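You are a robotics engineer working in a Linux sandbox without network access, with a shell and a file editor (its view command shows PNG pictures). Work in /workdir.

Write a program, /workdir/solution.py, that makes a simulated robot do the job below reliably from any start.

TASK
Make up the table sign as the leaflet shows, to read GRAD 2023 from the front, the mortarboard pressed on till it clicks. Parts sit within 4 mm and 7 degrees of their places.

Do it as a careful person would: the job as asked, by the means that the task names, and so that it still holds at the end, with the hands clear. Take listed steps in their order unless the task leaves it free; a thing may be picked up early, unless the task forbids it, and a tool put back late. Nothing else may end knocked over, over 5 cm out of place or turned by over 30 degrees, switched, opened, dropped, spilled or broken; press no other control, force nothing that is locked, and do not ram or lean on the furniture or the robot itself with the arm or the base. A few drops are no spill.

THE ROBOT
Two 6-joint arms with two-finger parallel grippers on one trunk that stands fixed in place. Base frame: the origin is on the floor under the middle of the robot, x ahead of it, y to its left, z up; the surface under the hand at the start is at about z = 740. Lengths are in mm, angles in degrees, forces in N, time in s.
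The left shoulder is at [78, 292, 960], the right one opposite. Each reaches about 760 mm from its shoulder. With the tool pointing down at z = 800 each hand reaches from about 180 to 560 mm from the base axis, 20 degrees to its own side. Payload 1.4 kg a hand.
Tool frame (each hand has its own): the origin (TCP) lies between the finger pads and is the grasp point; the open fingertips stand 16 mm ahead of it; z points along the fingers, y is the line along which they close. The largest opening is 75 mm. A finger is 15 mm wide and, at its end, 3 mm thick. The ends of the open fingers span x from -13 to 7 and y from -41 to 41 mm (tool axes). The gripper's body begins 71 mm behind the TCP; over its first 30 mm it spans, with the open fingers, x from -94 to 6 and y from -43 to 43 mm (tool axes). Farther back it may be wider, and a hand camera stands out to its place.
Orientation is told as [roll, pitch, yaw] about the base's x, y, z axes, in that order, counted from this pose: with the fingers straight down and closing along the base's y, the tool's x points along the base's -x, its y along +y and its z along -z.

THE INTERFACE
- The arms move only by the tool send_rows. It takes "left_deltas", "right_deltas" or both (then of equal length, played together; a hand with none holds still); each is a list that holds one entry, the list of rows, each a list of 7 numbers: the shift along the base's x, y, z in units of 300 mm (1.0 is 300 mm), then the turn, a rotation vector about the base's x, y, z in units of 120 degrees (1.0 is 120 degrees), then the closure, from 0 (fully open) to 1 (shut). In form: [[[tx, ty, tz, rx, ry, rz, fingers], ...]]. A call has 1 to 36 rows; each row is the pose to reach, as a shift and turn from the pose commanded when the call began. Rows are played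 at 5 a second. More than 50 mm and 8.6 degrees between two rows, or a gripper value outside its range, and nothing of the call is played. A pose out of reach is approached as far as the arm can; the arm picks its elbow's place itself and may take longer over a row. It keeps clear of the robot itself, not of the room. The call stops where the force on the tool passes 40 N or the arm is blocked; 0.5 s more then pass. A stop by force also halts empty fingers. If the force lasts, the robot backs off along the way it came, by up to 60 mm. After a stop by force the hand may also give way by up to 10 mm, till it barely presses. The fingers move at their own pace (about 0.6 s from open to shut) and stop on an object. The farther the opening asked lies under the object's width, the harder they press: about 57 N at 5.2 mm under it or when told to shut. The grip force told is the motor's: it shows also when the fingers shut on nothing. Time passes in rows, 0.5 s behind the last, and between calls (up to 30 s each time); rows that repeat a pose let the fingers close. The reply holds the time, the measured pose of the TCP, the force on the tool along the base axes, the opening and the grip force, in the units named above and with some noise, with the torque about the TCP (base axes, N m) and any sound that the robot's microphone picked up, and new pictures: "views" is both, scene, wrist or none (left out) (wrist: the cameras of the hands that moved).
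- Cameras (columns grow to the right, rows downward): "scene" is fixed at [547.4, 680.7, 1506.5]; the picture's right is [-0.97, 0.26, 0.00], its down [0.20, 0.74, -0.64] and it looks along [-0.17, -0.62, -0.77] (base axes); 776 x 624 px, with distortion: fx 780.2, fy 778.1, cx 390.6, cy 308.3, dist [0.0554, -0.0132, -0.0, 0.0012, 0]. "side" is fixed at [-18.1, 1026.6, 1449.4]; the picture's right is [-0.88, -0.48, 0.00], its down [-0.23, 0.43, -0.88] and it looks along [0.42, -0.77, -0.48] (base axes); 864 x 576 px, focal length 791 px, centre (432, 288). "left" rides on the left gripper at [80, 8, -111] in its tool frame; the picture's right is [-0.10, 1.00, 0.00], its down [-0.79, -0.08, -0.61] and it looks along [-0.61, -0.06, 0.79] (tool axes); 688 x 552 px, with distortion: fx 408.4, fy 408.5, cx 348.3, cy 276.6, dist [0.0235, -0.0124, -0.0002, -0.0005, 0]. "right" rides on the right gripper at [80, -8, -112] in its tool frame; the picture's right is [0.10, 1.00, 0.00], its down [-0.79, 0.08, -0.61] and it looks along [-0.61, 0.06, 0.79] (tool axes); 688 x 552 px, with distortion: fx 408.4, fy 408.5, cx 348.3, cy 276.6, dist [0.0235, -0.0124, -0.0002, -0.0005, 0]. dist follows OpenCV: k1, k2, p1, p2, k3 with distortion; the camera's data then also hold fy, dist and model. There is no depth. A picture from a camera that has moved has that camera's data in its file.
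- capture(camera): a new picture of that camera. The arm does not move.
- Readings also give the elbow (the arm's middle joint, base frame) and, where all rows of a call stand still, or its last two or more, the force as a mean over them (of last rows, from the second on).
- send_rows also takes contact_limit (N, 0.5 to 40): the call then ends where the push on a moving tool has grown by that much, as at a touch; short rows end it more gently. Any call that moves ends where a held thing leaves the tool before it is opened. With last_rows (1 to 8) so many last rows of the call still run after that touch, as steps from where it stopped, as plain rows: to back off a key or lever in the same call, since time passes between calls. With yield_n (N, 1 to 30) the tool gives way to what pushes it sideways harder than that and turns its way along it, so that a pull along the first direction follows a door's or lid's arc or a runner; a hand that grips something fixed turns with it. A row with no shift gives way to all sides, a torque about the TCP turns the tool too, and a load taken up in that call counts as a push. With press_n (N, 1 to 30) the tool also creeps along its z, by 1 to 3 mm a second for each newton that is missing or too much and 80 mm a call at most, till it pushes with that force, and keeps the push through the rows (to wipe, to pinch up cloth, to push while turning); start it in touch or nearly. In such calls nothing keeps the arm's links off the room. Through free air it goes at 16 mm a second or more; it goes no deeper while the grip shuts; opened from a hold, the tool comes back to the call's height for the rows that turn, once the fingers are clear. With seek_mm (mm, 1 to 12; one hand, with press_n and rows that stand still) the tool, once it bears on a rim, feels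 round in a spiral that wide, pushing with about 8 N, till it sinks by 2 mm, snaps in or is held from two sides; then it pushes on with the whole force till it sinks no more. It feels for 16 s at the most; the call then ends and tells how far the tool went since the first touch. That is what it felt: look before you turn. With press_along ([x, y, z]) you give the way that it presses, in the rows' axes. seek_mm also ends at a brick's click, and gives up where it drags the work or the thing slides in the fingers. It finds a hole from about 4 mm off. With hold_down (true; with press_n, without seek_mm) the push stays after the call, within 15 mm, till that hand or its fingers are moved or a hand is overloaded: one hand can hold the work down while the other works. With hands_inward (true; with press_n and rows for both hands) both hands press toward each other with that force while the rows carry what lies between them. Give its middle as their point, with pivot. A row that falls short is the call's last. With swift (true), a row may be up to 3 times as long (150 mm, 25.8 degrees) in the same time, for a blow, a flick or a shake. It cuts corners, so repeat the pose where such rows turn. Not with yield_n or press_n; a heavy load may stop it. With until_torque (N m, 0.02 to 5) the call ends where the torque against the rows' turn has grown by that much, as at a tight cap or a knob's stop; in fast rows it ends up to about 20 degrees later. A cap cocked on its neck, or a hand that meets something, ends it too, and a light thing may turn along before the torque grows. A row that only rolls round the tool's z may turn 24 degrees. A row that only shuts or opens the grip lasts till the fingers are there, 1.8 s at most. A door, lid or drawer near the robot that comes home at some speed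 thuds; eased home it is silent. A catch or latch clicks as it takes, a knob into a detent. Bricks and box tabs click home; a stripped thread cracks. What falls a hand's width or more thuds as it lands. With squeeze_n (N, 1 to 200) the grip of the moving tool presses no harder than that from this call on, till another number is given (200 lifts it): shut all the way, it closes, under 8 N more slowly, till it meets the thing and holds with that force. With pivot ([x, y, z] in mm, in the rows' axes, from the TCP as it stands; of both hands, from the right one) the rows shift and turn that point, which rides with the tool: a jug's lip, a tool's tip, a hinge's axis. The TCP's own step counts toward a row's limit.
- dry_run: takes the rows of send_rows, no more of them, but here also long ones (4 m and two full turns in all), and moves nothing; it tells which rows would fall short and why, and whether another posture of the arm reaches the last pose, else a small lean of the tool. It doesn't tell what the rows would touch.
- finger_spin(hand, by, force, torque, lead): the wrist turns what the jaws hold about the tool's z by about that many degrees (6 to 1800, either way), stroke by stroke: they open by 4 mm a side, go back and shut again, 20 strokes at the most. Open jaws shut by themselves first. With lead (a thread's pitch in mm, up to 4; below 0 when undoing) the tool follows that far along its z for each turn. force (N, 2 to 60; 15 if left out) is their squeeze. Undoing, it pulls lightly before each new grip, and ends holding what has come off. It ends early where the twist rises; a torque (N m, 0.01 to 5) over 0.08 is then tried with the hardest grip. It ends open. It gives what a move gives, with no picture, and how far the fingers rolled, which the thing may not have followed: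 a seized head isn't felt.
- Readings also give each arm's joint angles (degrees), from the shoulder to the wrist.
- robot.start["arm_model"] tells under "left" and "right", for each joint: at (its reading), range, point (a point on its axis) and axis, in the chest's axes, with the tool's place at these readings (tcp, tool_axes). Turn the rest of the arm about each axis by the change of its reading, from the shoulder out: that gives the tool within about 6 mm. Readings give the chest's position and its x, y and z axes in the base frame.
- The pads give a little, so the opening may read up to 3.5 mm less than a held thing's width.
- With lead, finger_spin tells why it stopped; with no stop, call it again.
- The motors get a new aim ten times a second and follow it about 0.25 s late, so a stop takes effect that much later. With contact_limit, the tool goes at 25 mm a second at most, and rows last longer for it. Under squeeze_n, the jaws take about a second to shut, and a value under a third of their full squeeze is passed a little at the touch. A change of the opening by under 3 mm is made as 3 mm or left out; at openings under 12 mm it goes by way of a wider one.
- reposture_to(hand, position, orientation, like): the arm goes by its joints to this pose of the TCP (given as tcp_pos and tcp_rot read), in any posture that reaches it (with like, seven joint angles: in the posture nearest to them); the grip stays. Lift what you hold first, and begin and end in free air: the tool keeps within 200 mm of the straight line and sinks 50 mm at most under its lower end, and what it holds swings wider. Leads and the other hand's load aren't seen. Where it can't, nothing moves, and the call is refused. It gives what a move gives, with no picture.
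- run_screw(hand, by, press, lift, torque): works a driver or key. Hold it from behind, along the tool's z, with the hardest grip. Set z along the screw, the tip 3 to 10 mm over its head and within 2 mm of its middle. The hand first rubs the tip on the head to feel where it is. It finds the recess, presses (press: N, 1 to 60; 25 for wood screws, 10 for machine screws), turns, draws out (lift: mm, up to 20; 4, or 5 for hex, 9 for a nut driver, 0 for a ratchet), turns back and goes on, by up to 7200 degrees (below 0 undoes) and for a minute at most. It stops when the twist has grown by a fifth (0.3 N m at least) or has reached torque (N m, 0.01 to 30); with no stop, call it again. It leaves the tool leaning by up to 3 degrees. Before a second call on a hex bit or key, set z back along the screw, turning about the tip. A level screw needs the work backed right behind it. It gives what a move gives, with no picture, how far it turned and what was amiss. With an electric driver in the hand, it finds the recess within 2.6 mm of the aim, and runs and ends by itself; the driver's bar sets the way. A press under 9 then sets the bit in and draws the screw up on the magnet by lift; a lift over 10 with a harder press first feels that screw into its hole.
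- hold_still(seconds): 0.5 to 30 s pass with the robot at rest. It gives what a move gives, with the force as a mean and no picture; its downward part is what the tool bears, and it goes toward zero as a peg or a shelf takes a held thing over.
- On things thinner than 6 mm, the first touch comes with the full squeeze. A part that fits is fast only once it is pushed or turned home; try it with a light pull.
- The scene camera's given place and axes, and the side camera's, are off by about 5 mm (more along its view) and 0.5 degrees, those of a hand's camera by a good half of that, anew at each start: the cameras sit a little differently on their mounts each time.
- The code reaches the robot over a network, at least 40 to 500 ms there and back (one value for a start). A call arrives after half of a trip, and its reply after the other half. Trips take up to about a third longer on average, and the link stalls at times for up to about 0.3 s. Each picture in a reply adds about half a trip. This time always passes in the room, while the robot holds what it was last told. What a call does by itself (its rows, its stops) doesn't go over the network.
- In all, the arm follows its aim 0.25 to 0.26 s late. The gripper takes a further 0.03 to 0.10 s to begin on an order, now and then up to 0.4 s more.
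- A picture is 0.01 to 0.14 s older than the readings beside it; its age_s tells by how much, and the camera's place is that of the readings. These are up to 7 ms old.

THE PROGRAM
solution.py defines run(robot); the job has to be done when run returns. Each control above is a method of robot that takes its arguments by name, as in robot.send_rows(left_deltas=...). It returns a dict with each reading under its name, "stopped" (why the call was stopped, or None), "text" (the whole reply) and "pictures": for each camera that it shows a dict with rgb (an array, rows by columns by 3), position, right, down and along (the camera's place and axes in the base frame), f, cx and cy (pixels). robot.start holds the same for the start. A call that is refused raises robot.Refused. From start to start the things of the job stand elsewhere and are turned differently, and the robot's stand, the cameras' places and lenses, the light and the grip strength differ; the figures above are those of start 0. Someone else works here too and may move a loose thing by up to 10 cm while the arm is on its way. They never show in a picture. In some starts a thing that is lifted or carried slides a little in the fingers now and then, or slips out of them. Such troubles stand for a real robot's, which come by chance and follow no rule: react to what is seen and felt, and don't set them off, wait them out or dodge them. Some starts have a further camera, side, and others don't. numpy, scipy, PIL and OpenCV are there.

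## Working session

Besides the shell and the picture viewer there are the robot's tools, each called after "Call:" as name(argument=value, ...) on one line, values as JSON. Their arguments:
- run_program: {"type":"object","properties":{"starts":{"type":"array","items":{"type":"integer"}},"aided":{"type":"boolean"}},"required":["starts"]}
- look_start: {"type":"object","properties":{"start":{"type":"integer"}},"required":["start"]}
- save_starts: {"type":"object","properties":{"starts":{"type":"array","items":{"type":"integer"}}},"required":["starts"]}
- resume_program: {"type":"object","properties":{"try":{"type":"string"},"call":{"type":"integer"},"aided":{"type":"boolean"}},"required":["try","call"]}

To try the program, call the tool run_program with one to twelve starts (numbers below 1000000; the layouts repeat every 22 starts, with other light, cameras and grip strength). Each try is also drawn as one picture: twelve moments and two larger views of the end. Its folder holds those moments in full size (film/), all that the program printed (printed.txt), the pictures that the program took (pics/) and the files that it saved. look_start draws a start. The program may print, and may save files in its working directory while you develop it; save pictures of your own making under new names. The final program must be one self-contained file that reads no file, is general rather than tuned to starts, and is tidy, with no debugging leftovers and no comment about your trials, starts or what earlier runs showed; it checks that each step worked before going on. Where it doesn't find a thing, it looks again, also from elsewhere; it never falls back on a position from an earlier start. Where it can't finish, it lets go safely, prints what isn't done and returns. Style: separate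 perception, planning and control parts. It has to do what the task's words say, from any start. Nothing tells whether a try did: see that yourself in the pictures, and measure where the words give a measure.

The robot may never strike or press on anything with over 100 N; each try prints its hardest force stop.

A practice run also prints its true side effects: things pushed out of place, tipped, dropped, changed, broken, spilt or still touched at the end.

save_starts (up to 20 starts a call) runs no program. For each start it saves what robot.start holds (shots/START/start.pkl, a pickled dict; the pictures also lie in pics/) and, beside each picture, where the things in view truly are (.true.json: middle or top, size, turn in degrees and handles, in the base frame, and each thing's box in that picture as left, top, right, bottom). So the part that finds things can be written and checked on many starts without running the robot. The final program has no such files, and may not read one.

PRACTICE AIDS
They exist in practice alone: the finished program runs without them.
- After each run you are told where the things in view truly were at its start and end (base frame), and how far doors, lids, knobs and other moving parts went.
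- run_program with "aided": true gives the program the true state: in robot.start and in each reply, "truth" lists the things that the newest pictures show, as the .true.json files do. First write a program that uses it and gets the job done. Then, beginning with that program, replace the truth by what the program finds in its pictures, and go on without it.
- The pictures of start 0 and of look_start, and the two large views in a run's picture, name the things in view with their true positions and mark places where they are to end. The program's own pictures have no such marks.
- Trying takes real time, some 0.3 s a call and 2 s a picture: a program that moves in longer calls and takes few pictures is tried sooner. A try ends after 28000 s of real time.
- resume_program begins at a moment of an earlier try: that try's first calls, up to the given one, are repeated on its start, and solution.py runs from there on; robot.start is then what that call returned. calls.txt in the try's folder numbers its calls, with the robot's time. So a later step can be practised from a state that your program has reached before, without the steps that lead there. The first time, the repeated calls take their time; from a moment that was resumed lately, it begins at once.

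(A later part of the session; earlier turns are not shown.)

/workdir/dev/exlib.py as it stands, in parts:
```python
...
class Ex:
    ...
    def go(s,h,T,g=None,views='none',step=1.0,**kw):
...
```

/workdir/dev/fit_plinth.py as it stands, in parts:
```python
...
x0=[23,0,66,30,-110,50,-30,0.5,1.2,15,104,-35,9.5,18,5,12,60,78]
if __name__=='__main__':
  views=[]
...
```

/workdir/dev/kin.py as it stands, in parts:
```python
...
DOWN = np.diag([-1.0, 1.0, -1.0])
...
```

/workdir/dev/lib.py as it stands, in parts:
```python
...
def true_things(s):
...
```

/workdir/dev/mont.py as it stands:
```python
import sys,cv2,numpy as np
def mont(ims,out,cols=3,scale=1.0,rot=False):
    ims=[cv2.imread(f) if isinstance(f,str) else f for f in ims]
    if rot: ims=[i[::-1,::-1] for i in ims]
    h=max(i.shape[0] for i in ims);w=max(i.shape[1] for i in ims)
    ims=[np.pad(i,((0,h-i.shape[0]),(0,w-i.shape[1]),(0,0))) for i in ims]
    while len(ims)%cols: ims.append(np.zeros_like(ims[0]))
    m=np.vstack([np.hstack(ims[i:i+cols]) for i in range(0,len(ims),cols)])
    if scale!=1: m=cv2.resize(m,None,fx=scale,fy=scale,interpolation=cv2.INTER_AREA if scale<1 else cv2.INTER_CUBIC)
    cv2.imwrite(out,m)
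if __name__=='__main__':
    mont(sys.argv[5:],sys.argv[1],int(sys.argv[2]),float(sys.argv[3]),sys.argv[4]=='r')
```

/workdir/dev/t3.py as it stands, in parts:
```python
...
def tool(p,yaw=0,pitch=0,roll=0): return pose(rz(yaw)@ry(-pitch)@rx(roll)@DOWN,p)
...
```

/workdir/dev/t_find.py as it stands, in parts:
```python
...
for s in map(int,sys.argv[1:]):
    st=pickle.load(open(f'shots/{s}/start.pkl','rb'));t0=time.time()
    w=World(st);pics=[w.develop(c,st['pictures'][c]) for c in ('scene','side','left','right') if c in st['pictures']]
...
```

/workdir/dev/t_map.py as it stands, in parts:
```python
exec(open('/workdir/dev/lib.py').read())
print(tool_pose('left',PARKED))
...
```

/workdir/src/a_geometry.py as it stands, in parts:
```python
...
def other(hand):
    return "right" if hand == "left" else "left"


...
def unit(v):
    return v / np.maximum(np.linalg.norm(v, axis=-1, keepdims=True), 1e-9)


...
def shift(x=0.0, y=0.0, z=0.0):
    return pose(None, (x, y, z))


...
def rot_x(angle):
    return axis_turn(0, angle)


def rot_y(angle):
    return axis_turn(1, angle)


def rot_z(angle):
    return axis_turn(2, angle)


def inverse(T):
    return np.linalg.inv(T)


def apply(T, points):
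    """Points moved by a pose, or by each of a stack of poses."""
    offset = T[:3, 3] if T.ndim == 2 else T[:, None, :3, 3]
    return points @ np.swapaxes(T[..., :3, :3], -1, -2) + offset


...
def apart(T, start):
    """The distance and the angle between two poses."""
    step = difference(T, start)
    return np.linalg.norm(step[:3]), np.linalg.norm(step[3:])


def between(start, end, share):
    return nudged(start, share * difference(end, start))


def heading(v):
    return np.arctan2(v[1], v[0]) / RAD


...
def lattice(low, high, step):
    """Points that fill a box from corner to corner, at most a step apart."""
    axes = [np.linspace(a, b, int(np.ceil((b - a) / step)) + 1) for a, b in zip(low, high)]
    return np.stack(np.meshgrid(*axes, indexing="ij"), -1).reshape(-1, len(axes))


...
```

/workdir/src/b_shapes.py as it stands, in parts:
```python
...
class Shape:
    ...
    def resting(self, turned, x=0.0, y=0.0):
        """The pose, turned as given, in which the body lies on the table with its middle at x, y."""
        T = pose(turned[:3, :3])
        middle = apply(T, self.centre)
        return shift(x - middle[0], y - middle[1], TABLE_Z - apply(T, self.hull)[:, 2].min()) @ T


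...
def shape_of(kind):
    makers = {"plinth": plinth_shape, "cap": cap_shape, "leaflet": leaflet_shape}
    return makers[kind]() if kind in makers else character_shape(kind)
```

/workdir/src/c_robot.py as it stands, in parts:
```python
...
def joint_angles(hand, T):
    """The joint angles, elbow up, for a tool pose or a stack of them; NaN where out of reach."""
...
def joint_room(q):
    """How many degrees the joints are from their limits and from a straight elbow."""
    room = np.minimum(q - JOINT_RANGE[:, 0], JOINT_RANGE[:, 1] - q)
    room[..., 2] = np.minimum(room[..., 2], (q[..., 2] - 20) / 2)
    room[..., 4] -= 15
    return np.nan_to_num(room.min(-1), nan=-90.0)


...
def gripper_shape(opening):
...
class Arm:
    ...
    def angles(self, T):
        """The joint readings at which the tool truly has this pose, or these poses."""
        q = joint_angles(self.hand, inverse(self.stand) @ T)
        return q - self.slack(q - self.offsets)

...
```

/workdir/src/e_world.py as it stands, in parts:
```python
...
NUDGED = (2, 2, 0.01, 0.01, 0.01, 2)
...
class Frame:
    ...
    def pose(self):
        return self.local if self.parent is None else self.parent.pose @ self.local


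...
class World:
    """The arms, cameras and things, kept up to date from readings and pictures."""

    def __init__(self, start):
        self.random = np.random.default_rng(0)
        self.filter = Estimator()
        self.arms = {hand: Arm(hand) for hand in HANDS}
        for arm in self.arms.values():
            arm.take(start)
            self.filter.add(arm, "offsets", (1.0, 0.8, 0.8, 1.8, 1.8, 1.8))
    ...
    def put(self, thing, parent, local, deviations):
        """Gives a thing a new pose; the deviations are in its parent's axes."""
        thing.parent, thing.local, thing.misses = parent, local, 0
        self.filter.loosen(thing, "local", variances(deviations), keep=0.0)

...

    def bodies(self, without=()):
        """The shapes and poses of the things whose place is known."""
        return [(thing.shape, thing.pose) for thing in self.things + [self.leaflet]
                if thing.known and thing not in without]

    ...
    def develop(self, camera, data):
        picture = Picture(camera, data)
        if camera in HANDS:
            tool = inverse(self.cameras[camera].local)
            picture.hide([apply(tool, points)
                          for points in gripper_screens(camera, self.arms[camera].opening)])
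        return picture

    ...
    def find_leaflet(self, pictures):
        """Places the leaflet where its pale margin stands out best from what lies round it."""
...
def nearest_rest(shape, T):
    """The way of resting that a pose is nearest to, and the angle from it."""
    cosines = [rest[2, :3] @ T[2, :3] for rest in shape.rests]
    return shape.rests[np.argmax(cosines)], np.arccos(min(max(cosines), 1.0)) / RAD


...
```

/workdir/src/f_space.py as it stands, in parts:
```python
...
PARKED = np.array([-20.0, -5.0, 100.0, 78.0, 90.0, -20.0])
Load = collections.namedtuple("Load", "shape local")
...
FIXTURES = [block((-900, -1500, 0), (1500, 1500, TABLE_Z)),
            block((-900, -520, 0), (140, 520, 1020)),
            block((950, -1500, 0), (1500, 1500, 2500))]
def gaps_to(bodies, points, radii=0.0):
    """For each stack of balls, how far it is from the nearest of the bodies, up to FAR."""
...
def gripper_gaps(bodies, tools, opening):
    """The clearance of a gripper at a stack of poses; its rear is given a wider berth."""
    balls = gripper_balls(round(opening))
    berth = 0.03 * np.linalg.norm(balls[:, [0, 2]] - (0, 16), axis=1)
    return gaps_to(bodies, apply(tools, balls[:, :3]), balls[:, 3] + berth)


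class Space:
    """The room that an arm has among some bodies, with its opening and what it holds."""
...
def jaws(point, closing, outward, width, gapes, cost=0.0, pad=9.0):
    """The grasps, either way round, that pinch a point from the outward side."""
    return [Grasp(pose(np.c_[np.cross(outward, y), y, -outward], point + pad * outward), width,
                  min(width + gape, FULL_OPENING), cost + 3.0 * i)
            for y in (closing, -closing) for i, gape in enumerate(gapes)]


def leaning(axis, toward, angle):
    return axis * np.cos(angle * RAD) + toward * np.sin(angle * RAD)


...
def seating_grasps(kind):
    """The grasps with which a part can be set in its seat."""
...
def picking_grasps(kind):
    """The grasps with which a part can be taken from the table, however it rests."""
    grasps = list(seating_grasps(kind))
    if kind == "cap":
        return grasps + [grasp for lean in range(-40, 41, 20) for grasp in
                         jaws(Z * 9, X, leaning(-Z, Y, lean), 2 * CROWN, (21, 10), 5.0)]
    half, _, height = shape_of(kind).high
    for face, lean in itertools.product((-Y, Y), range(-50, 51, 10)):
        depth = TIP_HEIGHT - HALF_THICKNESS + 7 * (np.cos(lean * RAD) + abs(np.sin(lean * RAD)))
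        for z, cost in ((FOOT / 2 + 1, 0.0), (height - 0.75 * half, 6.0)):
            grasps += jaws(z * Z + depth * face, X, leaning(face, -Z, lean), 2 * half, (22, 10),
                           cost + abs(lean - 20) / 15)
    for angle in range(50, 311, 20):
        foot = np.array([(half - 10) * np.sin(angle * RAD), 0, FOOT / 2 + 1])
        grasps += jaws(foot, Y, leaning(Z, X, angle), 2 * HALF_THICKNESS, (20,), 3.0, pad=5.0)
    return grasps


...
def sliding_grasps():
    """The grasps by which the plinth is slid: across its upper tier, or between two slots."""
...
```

```bash
cd /workdir; python3 - <<'EOF'
import re
p='src/f_space.py';s=open(p).read()
s=s.replace('''        return grasps + [grasp for lean in range(-40, 41, 20) for grasp in
                         jaws(Z * 9, X, leaning(-Z, Y, lean), 2 * CROWN, (21, 10), 5.0)]
''','''        for angle, lean in itertools.product((-50, 50), range(-40, 41, 20)):
            closing = leaning(X, Y, angle)
            outward = leaning(-Z, np.cross(Z, closing), lean)
            grasps += jaws(Z * 2.5, closing, outward, 2 * CROWN, (20,), 5.0)
        return grasps
''')
open(p,'w').write(s)
EOF
cat > src/g_plans.py <<'EOF'


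# ======================================================================================
# Planning: the moves of the job
# ======================================================================================

HOVER = 55.0
LEAST_ROOM = 4.0
LEAST_GAP = 1.5
STAND_OFF = 50.0

Reach = collections.namedtuple("Reach", "merit hand grasp")
Handover = collections.namedtuple("Handover", "merit q grasp")
Slide = collections.namedtuple("Slide", "merit reach goal in_the_way")


def best_first(options):
    return sorted(options, key=lambda option: -option.merit)


def nominal_room(hand, tools):
    return joint_room(joint_angles(hand, tools))


def reach_merits(room, cost):
    return np.where(room > LEAST_ROOM, np.minimum(room, 20) - cost, -np.inf)


def sign_at(T, steps):
    """The bodies of the plinth at a pose, with the parts of so many steps in their seats."""
    return [(shape_of("plinth"), T)] + [(shape_of(kind), T @ seat) for kind, seat in SEATS[:steps]]


def sweep(start, goal):
    """The poses through which the plinth passes on its way to a goal."""
    distance, angle = apart(goal, start)
    shares = np.linspace(0, 1, int(max(distance / 20, angle / 6)) + 2)
    return np.array([between(start, goal, share) for share in shares])


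def grasp_gaps(bodies, T, grasps):
    """The clearance of each grasp on a thing at T, as the hand comes down on it."""
    gaps = np.zeros(len(grasps))
    for opening in {grasp.opening for grasp in grasps}:
        which = [i for i, grasp in enumerate(grasps) if grasp.opening == opening]
        tools = np.array([shift(z=z) @ T @ grasps[i].local for i in which for z in (0, 18, 45)])
        gaps[which] = gripper_gaps(bodies, tools, opening).reshape(-1, 3).min(1)
    return gaps


@functools.lru_cache(None)
def free_seating_grasps(step):
    """The seating grasps for a step that keep clear of the sign as it stands by then."""
    kind, seat = SEATS[step]
    grasps = seating_grasps(kind)
    gaps = grasp_gaps(sign_at(np.eye(4), step), seat, grasps)
    return [grasp for grasp, gap in zip(grasps, gaps) if gap > 3]


@functools.lru_cache(None)
def meeting_poses(hand):
    """Easy poses of a tool in the room between the arms, with their joint readings."""
    random = np.random.default_rng(1)
    tools = np.tile(np.eye(4), (80000, 1, 1))
    tools[:, :3, :3] = Rotation.from_quat(random.standard_normal((len(tools), 4))).as_matrix()
    tools[:, :3, 3] = random.uniform((260, -300, 820), (580, 300, 980), (len(tools), 3))
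    qs = joint_angles(hand, tools)
    easy = (joint_room(qs) > 12) & (tools[:, 2, 2] < 0.1)
    return tools[easy], qs[easy]


class Planner:
    """Chooses grasps, handovers, places and viewpoints for the world as it is believed to be."""

    def __init__(self, world):
        self.world, self.arms, self.random = world, world.arms, np.random.default_rng(2)

    def load(self, hand):
        part = self.world.held(hand)
        return part and Load(part.shape, part.local)

    def space(self, hand, opening):
        """The room that a hand has now, the other arm included."""
        bodies = self.world.bodies([self.world.held(hand)]) + self.arms[other(hand)].bodies()
        return Space(self.arms[hand], bodies, opening, self.load(hand))

    # ----- Grasps

    def reaches(self, shape, T, grasps, bodies, hands=HANDS):
        """The ways, best first, in which a hand can come down on a thing at T among some bodies."""
        tools = T @ np.array([grasp.local for grasp in grasps])
        found = []
        for hand in hands:
            room = np.minimum(*(joint_room(self.arms[hand].angles(shift(z=z) @ tools))
                                for z in (0, HOVER)))
            found += [Reach(merit, hand, grasp) for grasp, merit
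                      in zip(grasps, reach_merits(room, [grasp.cost for grasp in grasps]))
                      if merit > -np.inf]
        gaps = grasp_gaps([(shape, T)] + FIXTURES, T, [reach.grasp for reach in found])
        found = [reach for reach, gap in zip(found, gaps) if gap > LEAST_GAP]
        gaps = grasp_gaps(bodies, T, [reach.grasp for reach in found])
        return best_first(reach._replace(merit=reach.merit + min(gap, 10))
                          for reach, gap in zip(found, gaps) if gap > LEAST_GAP)

    def picks(self, part):
        return self.reaches(part.shape, part.pose, picking_grasps(part.kind),
                            self.world.bodies([part]))

    def seatings(self, step, plinth, grasps=None, hands=HANDS):
        """The ways to set the part of a step in its seat, with the plinth at a pose."""
        kind, seat = SEATS[step]
        bodies = sign_at(plinth, step) + self.world.bodies(self.world.things)
        return self.reaches(shape_of(kind), plinth @ seat, grasps or free_seating_grasps(step),
                            bodies, hands)

    @staticmethod
    def deliveries(kind, picks, seatings):
        """The picks, best first, that lead to a seating at once or by way of the other hand."""
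        found = []
        for pick in picks:
            direct = [seating.merit + 10 for seating in seatings
                      if seating.hand == pick.hand and seating.grasp is pick.grasp]
            far_from_top = (pick.grasp.local[2, 2] > 0.3 if kind == "cap" else
                            apply(pick.grasp.local, 9 * Z)[2] < 2 * FOOT)
            passed = [seating.merit for seating in seatings
                      if seating.hand != pick.hand and far_from_top]
            if direct + passed:
                found.append(pick._replace(merit=pick.merit + max(direct + passed)))
        return best_first(found)

    def delivery(self, part, step):
        """The best pick from which a part gets to its seat, or None."""
        seatings = self.seatings(step, self.world.plinth.pose)
        found = []
        for pick in self.deliveries(part.kind, self.picks(part), seatings)[:16]:
            if any(s.hand == pick.hand and s.grasp is pick.grasp for s in seatings):
                return pick
            handover = self.handover(part, pick.hand, pick.grasp, seatings)
            if handover is not None:
                found.append(pick._replace(merit=pick.merit + handover.merit))
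            if len(found) == 5:
                break
        return max(found, key=lambda pick: pick.merit, default=None)

    # ----- Passing a part from hand to hand

    def handover(self, part, giver, held, seatings):
        """The best way for the other hand to take a part over with a seating grasp, or None."""
        taker = other(giver)
        bodies = self.world.bodies([part])
        tools, qs = meeting_poses(giver)
        poses = tools @ inverse(held.local)
        middles = apply(poses, part.shape.centre[None])
        below = middles * (1, 1, 0) + (TABLE_Z + 20) * Z
        large = self.world.bodies(self.world.parts) + FIXTURES[1:]
        safety = 0.2 * gaps_to(large, below, 40.0) - 0.04 * (middles[:, 0, 2] - TABLE_Z)
        found = []
        for seating in [seating for seating in seatings if seating.hand == taker][:5]:
            grasp = seating.grasp
            way_in = np.array([grasp.local @ shift(z=-back) for back in (0, 15, 30, STAND_OFF)])
            if gripper_gaps([(gripper_shape(held.opening), held.local)], way_in,
                            grasp.opening).min() < 8:
                continue
            taking = joint_angles(taker, poses @ grasp.local)
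            room = np.minimum(joint_room(qs), joint_room(taking))
            travel = abs(qs - PARKED).sum(1) + abs(np.nan_to_num(taking) - PARKED).sum(1)
            merits = np.minimum(room, 25) + safety - 0.01 * travel + seating.merit
            order = np.argsort(-np.where(room > 10, merits, -np.inf))[:min(60, np.sum(room > 10))]
            for chunk in np.array_split(order, 4) if len(order) >= 4 else ():
                i = next((i for i in chunk[self._can_meet(
                    giver, tools[chunk], held, poses[chunk] @ grasp.local, grasp, bodies)]), None)
                if i is not None:
                    found.append(Handover(merits[i], self.arms[giver].angles(tools[i]), grasp))
                    break
        return max(found, key=lambda handover: handover.merit, default=None)

    def _can_meet(self, giver, giving, held, taking, grasp, bodies):
        """Which pairs of tool poses leave both hands room to come and go."""
        free = np.ones(len(giving), bool)
        for hand, tools, opening in ((giver, giving, held.opening),
                                     (other(giver), taking, grasp.opening)):
            for back in (0, STAND_OFF):
                qs = self.arms[hand].angles(tools @ shift(z=-back))
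                free &= joint_room(qs) > 6
                if free.any():
                    free[free] = Space(self.arms[hand], bodies, opening).gaps(qs[free]) > 25
        return free

    # ----- Setting a part down in a better place

    def resting_place(self, part, step, hand, grasp, rest, slide=None):
        """A place to lay a part with this grasp, from which it gets to its seat: merit and pose."""
        plinth = self.world.plinth.pose
        way = sweep(plinth, slide.goal) if slide else [plinth]
        loose = self.world.bodies([part, self.world.plinth])
        taken = loose + [(self.world.plinth.shape, T) for T in way] + FIXTURES[1:]
        spots = lattice((250, -450, 0), (610, 450, 0), 30)
        free = gaps_to(taken, spots[:, None] + (TABLE_Z + 8) * Z, part.shape.radius)
        spots, free = spots[free > 12], free[free > 12]
        turns = np.array([part.shape.resting(rot_z(angle) @ rest) for angle in range(0, 360, 20)])
        poses = np.tile(turns, (len(spots), 1, 1))
        poses[:, :3, 3] += np.repeat(spots, len(turns), axis=0)
        room = np.minimum(*(nominal_room(hand, shift(z=z) @ poses @ grasp.local) for z in (0, HOVER)))
        merits = reach_merits(room - 4, 0) + 0.2 * np.repeat(np.minimum(free, 40), len(turns))
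        poses, merits = poses[merits > -np.inf], merits[merits > -np.inf]

        seatings = self.seatings(step, way[-1])
        grasps = picking_grasps(part.kind)
        lying = turns[0] @ np.array([grasp.local for grasp in grasps])
        grasps = [g for g, tool in zip(grasps, lying) if tool[2, 2] < -0.6]
        onward = self.deliveries(part.kind, [Reach(-g.cost, h, g) for g in grasps for h in HANDS],
                                 seatings)
        if not onward or not len(poses):
            return None
        merits = merits + np.max([pick.merit + reach_merits(
            nominal_room(pick.hand, poses @ pick.grasp.local) - 4, 0) for pick in onward[:40]], 0)
        merits -= 0.01 * np.linalg.norm(poses[:, :3, 3] - part.pose[:3, 3], axis=1)
        order = np.argsort(-merits)[:np.sum(merits > -np.inf)]
        for i in np.r_[order[:10], order[10:400:10]]:
            if (self.reaches(part.shape, poses[i], [grasp], self.world.bodies([part]), [hand])
                    and self.deliveries(part.kind, self.reaches(
                        part.shape, poses[i], grasps, loose + sign_at(way[-1], step)), seatings)):
                return merits[i], poses[i]
        return None

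    def relocation(self, part, step, slide=None):
        """The best pick for laying a part in a better place, or None."""
        picks = self.picks(part)
        rest, _ = nearest_rest(part.shape, part.pose)
        found = []
        for pick in picks[:3] + picks[3::max(len(picks) // 8, 1)]:
            place = self.resting_place(part, step, pick.hand, pick.grasp, rest, slide)
            if place is not None:
                found.append(pick._replace(merit=pick.merit + place[0]))
            if len(found) == 3:
                break
        return max(found, key=lambda pick: pick.merit, default=None)

    # ----- Sliding the plinth to where the hands reach all its seats

    def seat_merits(self, poses, step):
        """How well each hand reaches a step's seat, for a stack of poses of the plinth."""
        seat = poses @ SEATS[step][1]
        return {hand: np.max([reach_merits(np.minimum(*(
            nominal_room(hand, shift(z=z) @ seat @ grasp.local) for z in (0, HOVER))) - 3,
            2 * grasp.cost) for grasp in free_seating_grasps(step)], 0) for hand in HANDS}

    def slide(self, parts):
        """The best move of the plinth, given the parts that are left by step; None for no move."""
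        plinth, leaflet = self.world.plinth, self.world.bodies(self.world.things)
        now = plinth.pose
        places = lattice((330, -100, -60), (470, 100, 60), 20)
        goals = rot_z(places[:, 2] + heading(now[:, 0]))
        goals[:, :3, 3] = np.c_[places[:, :2], np.full(len(places), now[2, 3])]
        goals, turns = np.concatenate([now[None], goals]), np.r_[0, places[:, 2]]
        moved = np.linalg.norm(goals[:, :3, 3] - now[:3, 3], axis=1)
        merits = -0.02 * moved - 0.06 * abs(turns) - 6.0 * (moved > 0)
        merits[1:] -= 100 * (gaps_to(FIXTURES[1:] + leaflet, apply(goals[1:], plinth.shape.hull)) < 50)
        seats = {step: self.seat_merits(goals, step) for step in parts}
        picks = {step: self.reaches(part.shape, part.pose, picking_grasps(part.kind), leaflet)
                 for step, part in parts.items() if part.known}
        for step, by_hand in seats.items():
            either = np.maximum(*by_hand.values())
            takers = {other(pick.hand) for pick in picks.get(step, ()) if pick.merit > 15}
            merits = merits + 0.4 * np.max([either - 12] + [by_hand[hand] for hand in takers], 0)

        reaches = self.reaches(plinth.shape, now, sliding_grasps(),
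                               self.world.bodies([plinth]))
        holds = np.array([reach.merit + reach_merits(nominal_room(
            reach.hand, goals @ reach.grasp.local) - 4, 0) for reach in reaches]).reshape(-1, len(goals))
        merits[1:] += 0.3 * (holds.max(0, initial=-np.inf)[1:] - 45)
        found = []
        for i in np.argsort(-merits)[:min(np.sum(merits > -50), 150)]:
            if found and merits[i] < found[0].merit:
                break
            way = sweep(now, goals[i])
            reach = reaches[holds[:, i].argmax()] if i else None
            if i and not self._can_slide(reach, way):
                continue
            in_the_way = [step for step in picks
                          if self._in_the_way(parts[step], step, picks[step], way, i > 0)]
            found = best_first(found + [Slide(merits[i] - 4 * len(in_the_way), reach, goals[i],
                                              in_the_way)])
        return found[0] if found else None

    def _can_slide(self, reach, way):
        plinth, arm = self.world.plinth, self.arms[reach.hand]
        fixed = self.world.bodies(self.world.things)
        gaps = gaps_to(fixed + FIXTURES[1:], apply(way, plinth.shape.hull))
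        qs = arm.angles(way @ reach.grasp.local)
        return (gaps.min() > min(gaps[0] - 1, 25) and joint_room(qs).min() > LEAST_ROOM
                and Space(arm, fixed, reach.grasp.opening).gaps(qs).min() > 25)

    def _in_the_way(self, part, step, picks, way, moves):
        """Whether the plinth would run into a part, or the sign would hem it in."""
        if moves:
            gaps = gaps_to([(self.world.plinth.shape, np.eye(4))],
                           apply(inverse(way) @ part.pose, part.shape.hull))
            if gaps.min() < min(gaps[0] - 1, 20):
                return True
        grasps = [pick.grasp for pick in picks[:12]]
        return not np.any(grasp_gaps(sign_at(way[-1], step), part.pose, grasps) > 8)

    # ----- Viewpoints

    def viewpoint(self, hand, target, distance, facing=None, watched=None):
        """Joint readings from which a hand's camera sees a point well, or None."""
        arm, count = self.arms[hand], 3000
        mount = self.world.cameras[hand].local
        yaw, pitch, roll = self.random.uniform((-150, -25, -45), (150, 65, 45), (count, 3)).T
        tools = rot_z(yaw) @ rot_y(-pitch) @ rot_x(roll) @ DOWN
        spots = self.random.uniform((-0.15, -0.35, 1), (0.15, -0.15, 1), (count, 3))
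        depths = self.random.uniform(0.85, 1.6, count)
        spots = apply(mount, spots * distance * depths[:, None])
        tools[:, :3, 3] = target - (tools[:, :3, :3] @ spots[..., None])[..., 0]
        eyes = apply(tools, mount[None, :3, 3])[:, 0]
        sights = unit(eyes - target)
        qs = joint_angles(hand, tools)
        merits = (reach_merits(joint_room(qs) - 4, 12 * depths)
                  - 0.02 * abs(np.nan_to_num(qs) - arm.q).sum(1) - 20 * abs(sights[:, 2] - 0.75))
        if facing is not None:
            merits += 12 * abs(sights @ facing)
        order = np.argsort(-merits)[:min(np.sum(merits > -np.inf), 150)]
        qs = arm.angles(tools[order])
        order, qs = order[joint_room(qs) > LEAST_ROOM], qs[joint_room(qs) > LEAST_ROOM]
        if not len(order):
            return None
        screens = self.world.bodies([watched]) + self.arms[other(hand)].bodies()
        lines = target + np.linspace(0.2, 0.9, 16)[:, None] * (eyes[order] - target)[:, None]
        free = ((self.space(hand, FULL_OPENING).gaps(qs) > 35) & (gaps_to(screens, lines) > 8)
                & (tools[order, 2, 3] > TABLE_Z + 70))
        return qs[free][0] if free.any() else None
EOF
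python3 - <<'EOF'
p='/workdir/src/e_world.py';s=open(p).read()
s=s.replace('''    def bodies(self, without=()):''','''    def held(self, hand):
        return next((part for part in self.parts if part.parent is self.arms[hand]), None)

    def bodies(self, without=()):''')
open(p,'w').write(s)
EOF
cat > dev/t_plan.py <<'EOF'
exec(open('/workdir/dev/lib.py').read())
def true_world(s):
    st=pickle.load(open(f'shots/{s}/start.pkl','rb'))
    w=World(st);pics=[w.develop(c,st['pictures'][c]) for c in ('scene','side','left','right') if c in st['pictures']]
    w.find_leaflet(pics)
    tr=true_things(s)
    for s2 in (s+22,):
        if len(tr)<10 and s2<40: tr+=[t for t in true_things(s2) if not any(apart(t[1],u[1])[0]<10 for u in tr)]
    for k,T in sorted(tr,key=lambda t:t[1][1,3]):
        t=next((t for t in w.things if t.kind==k and t.local is None),None)
        if t: w.put(t,None,T,NUDGED)
    return w
def gname(g):
    L=g.local;p=apply(L,9*Z)
    return f"{'xyz'[np.argmax(abs(L[:3,1]))]}{p.round().astype(int).tolist()}z{L[:3,2].round(1).tolist()}c{np.sign(L[2,0]):+.0f}o{g.opening:.0f}"
if __name__=='__main__':
  for s in map(int,sys.argv[1:]):
    w=true_world(s);pl=Planner(w);t0=time.time()
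    parts=dict(enumerate(w.parts));sl=pl.slide(parts)
    now=w.plinth.pose
    if sl is None: print(s,'NO SLIDE');continue
    print(s,now[:2,3].round(),round(heading(now[:,0])),'->',sl.goal[:2,3].round(),round(heading(sl.goal[:,0])),round(sl.merit,1),sl.reach and (sl.reach.hand,gname(sl.reach.grasp)),'clear',[parts[i].kind for i in sl.in_the_way],f'{time.time()-t0:.1f}s',flush=True)
    def reloc(i,sl):
        p=parts[i];pk=pl.relocation(p,i,sl)
        if pk is None: return f' [{p.kind} NO RELOC]'
        T=pl.resting_place(p,i,pk.hand,pk.grasp,nearest_rest(p.shape,p.pose)[0],sl)[1];w.put(p,None,T,NUDGED)
        return f' [{p.kind}>{T[0,3]:.0f},{T[1,3]:.0f}]'
    msg='';t0=time.time()
    for i in sl.in_the_way: msg+=reloc(i,sl)
    w.put(w.plinth,None,sl.goal,NUDGED)
    for i,p in parts.items():
        if p.known:
            pk=pl.delivery(p,i)
            if pk is None: msg+=reloc(i,None);pk=pl.delivery(p,i)
            msg+=f' {p.kind}:'+(f'{pk.hand[0]}{pk.merit:.0f}' if pk else 'NONE')
        w.put(p,w.plinth,SEATS[i][1],NUDGED)
    print('   ',msg,f'{time.time()-t0:.1f}s',flush=True)
EOF
(python3 dev/t_plan.py 0 1 2 3 4 5 6 7 8 9 10 > /tmp/a.txt 2>&1 &  python3 dev/t_plan.py 11 12 13 14 15 16 17 18 19 20 21 > /tmp/b.txt 2>&1; wait); cat /tmp/a.txt /tmp/b.txt
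```

```text
0 [482.  68.] -13 -> [350.  60.] 27 44.6 ('left', 'y[0, 30, 64]z[0.5, -0.0, -0.9]c-1o75') clear [] 0.6s
     G:r110 R:l103 A:r113 D:l85 2:r107 0:l95 2:l93 3:r107 [cap>310,-120] cap:l56 8.6s
1 [450.  -1.] 180 -> [350.  40.] 180 45.7 ('left', 'y[0, 30, 64]z[-0.5, -0.0, -0.9]c-1o75') clear [] 0.8s
     G:r99 R:l108 A:r101 D:l102 2:r93 0:l94 2:l100 3:r101 cap:r57 7.3s
2 [516.  48.] -89 -> [330.  20.] -89 37.9 ('left', 'y[-40, 30, 64]z[0.7, -0.0, -0.7]c-1o75') clear ['2', 'cap'] 2.3s
     [2>329,239] [cap>310,390] G:r113 R:l109 A:r108 D:l113 2:r104 0:l105 2:l107 3:r106 cap:l45 6.9s
3 [ 525. -116.] -172 -> [330. -40.] 128 38.4 ('right', 'y[0, 30, 64]z[-0.3, -0.0, -1.0]c-1o75') clear [] 2.5s
     G:r98 R:r99 A:r104 D:l107 2:r86 0:l109 2:l105 3:r94 [cap>280,-210] cap:r59 7.5s
4 [372. -19.] -152 -> [372. -19.] -152 45.6 None clear [] 0.8s
     G:r93 R:l107 A:r91 D:l112 2:r93 0:l97 2:l103 3:r107 cap:r56 8.7s
5 [474.   8.] 170 -> [330.   0.] 130 44.3 ('left', 'y[0, 30, 64]z[-0.5, -0.0, -0.9]c-1o75') clear ['cap'] 1.6s
     [cap>250,-150] G:r92 R:l113 A:r104 D:l102 2:r89 0:l109 2:l107 3:r94 cap:r58 10.5s
6 [400. -64.] 9 -> [350. 100.] 49 45.2 ('left', 'y[0, 30, 64]z[0.5, -0.0, -0.9]c-1o75') clear ['0', '2'] 2.3s
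     [0>259,215] [2>239,-209] G:r114 R:l96 A:r117 D:l70 2:r108 0:r105 2:r107 3:r108 [cap>250,-120] cap:l58 9.1s
7 [ 440. -111.] 171 -> [350. -40.] 131 43.7 ('right', 'y[0, 30, 64]z[-0.0, -0.0, -1.0]c+0o75') clear [] 0.9s
     G:r94 R:l110 A:r104 D:l110 2:r86 0:l109 2:l105 3:r94 [cap>370,-300] cap:r58 9.1s
8 [647. -50.] -82 -> [350. 100.] -42 26.9 ('right', 'x[66, 30, 82]z[-0.0, 0.7, -0.7]c-1o37') clear ['R', '2'] 4.4s
     [R>280,-16] [2>389,269] G:r113 R:r113 A:r112 [D>280,-16] D:r109 2:r107 0:l107 2:l106 3:r107 cap:r51 7.7s
9 [572. -80.] -93 -> [330.   0.] -93 39.9 ('right', 'x[0, 30, 82]z[-0.0, 0.7, -0.7]c-1o37') clear ['cap'] 1.3s
     [cap>280,240] G:r111 R:l107 A:r109 D:l113 2:r105 0:l106 2:l107 3:r106 cap:l42 7.1s
10 [449. -90.] 175 -> [350. -40.] 135 44.5 ('right', 'y[0, 30, 64]z[-0.3, -0.0, -1.0]c-1o75') clear ['2'] 0.8s
     [2>402,74] G:r97 R:l105 A:r98 D:l108 2:l93 0:l109 2:l107 3:r94 cap:r59 7.8s
11 [574.  11.] -104 -> [330.  20.] -104 35.7 ('right', 'y[120, 30, 64]z[-0.7, -0.0, -0.7]c-1o75') clear ['2', 'cap'] 3.3s
     [2>299,239] [cap>250,-270] G:r113 R:l109 A:r109 D:l113 2:r102 0:l105 2:l107 3:r106 cap:r51 7.1s
12 [511.   3.] 0 -> [350. -20.] 20 35.2 ('left', 'y[0, 30, 64]z[0.5, -0.0, -0.9]c-1o75') clear ['cap'] 2.5s
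     [cap NO RELOC] G:r101 R:l107 A:r108 D:l99 2:r107 0:l101 2:r100 3:r101 [cap NO RELOC] cap:NONE 10.0s
13 [590. -83.] 93 -> [370. 100.] 73 29.5 ('right', 'x[0, 30, 82]z[-0.0, -0.7, -0.7]c-1o37') clear ['R', '0', '2', 'cap'] 2.0s
     [R>280,-106] [0>430,298] [2>261,149] [cap>250,270] G:r89 R:r111 A:r115 D:l74 2:r103 0:l92 2:l78 3:r107 cap:l61 10.4s
14 [463. -34.] -171 -> [330.   0.] -111 42.1 ('right', 'y[0, 30, 64]z[-0.3, -0.0, -1.0]c-1o75') clear [] 0.4s
     G:r109 R:l98 A:r107 D:l113 2:r103 0:l105 2:l106 3:r105 [cap>340,-300] cap:r55 8.4s
15 [573. -66.] -79 -> [330. 100.] -119 31.9 ('right', 'x[0, 30, 82]z[-0.0, 0.7, -0.7]c-1o37') clear ['R', '0', '2'] 4.3s
     [R>250,-226] [0>250,208] [2>359,-209] G:r111 R:r114 A:r110 D:l108 2:r109 0:r104 2:r107 3:r108 cap:r58 9.6s
16 [507. -79.] 93 -> [330. -60.] 113 40.9 ('right', 'y[0, 30, 64]z[0.5, -0.0, -0.9]c-1o75') clear ['cap'] 3.5s
     [cap>250,-240] G:r97 R:l117 A:r104 D:l98 2:r82 0:l109 2:l106 3:r95 cap:r58 8.1s
17 [515.  66.] -179 -> [350.  60.] -179 39.5 ('left', 'y[0, 30, 64]z[-0.5, -0.0, -0.9]c-1o75') clear [] 1.7s
     G:r101 R:l109 A:r99 D:l96 2:r97 0:l91 2:l99 3:r103 [cap>310,-90] cap:r58 9.4s
18 [602. -90.] -87 -> [330.  20.] -67 32.6 ('right', 'x[0, 30, 82]z[-0.0, 0.7, -0.7]c-1o37') clear ['R', '2', 'cap'] 4.7s
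     [R>325,229] [2>271,-125] [cap>340,-240] G:r112 R:l102 A:r107 D:l102 2:r106 0:l109 2:l107 3:r107 cap:r51 8.7s
19 [590. -41.] 116 -> [330.   0.] 96 35.0 ('left', 'y[40, 30, 64]z[-0.7, -0.0, -0.7]c-1o75') clear ['2', 'cap'] 3.1s
     [2>261,209] [cap>280,-330] G:r102 R:l98 A:r102 D:l99 2:r84 0:l94 2:l102 3:r94 cap:r47 9.5s
20 [461.  -9.] 150 -> [330.  20.] 130 45.4 ('left', 'y[0, 30, 64]z[-0.5, -0.0, -0.9]c-1o75') clear [] 0.5s
     G:r100 R:l111 A:r102 D:l98 2:r90 0:l106 2:l107 3:r95 [cap>250,-120] cap:l55 10.5s
21 [ 582. -107.] -65 -> [330.  40.] -65 31.4 ('left', 'y[-80, 30, 64]z[0.7, -0.0, -0.7]c-1o75') clear ['R', '0', '2', 'cap'] 3.6s
     [R>278,-117] [0>359,239] [2>479,269] [cap>280,330] G:r116 R:r111 A:r110 D:l98 2:r106 0:l109 2:l108 3:r107 cap:l61 8.9s
```

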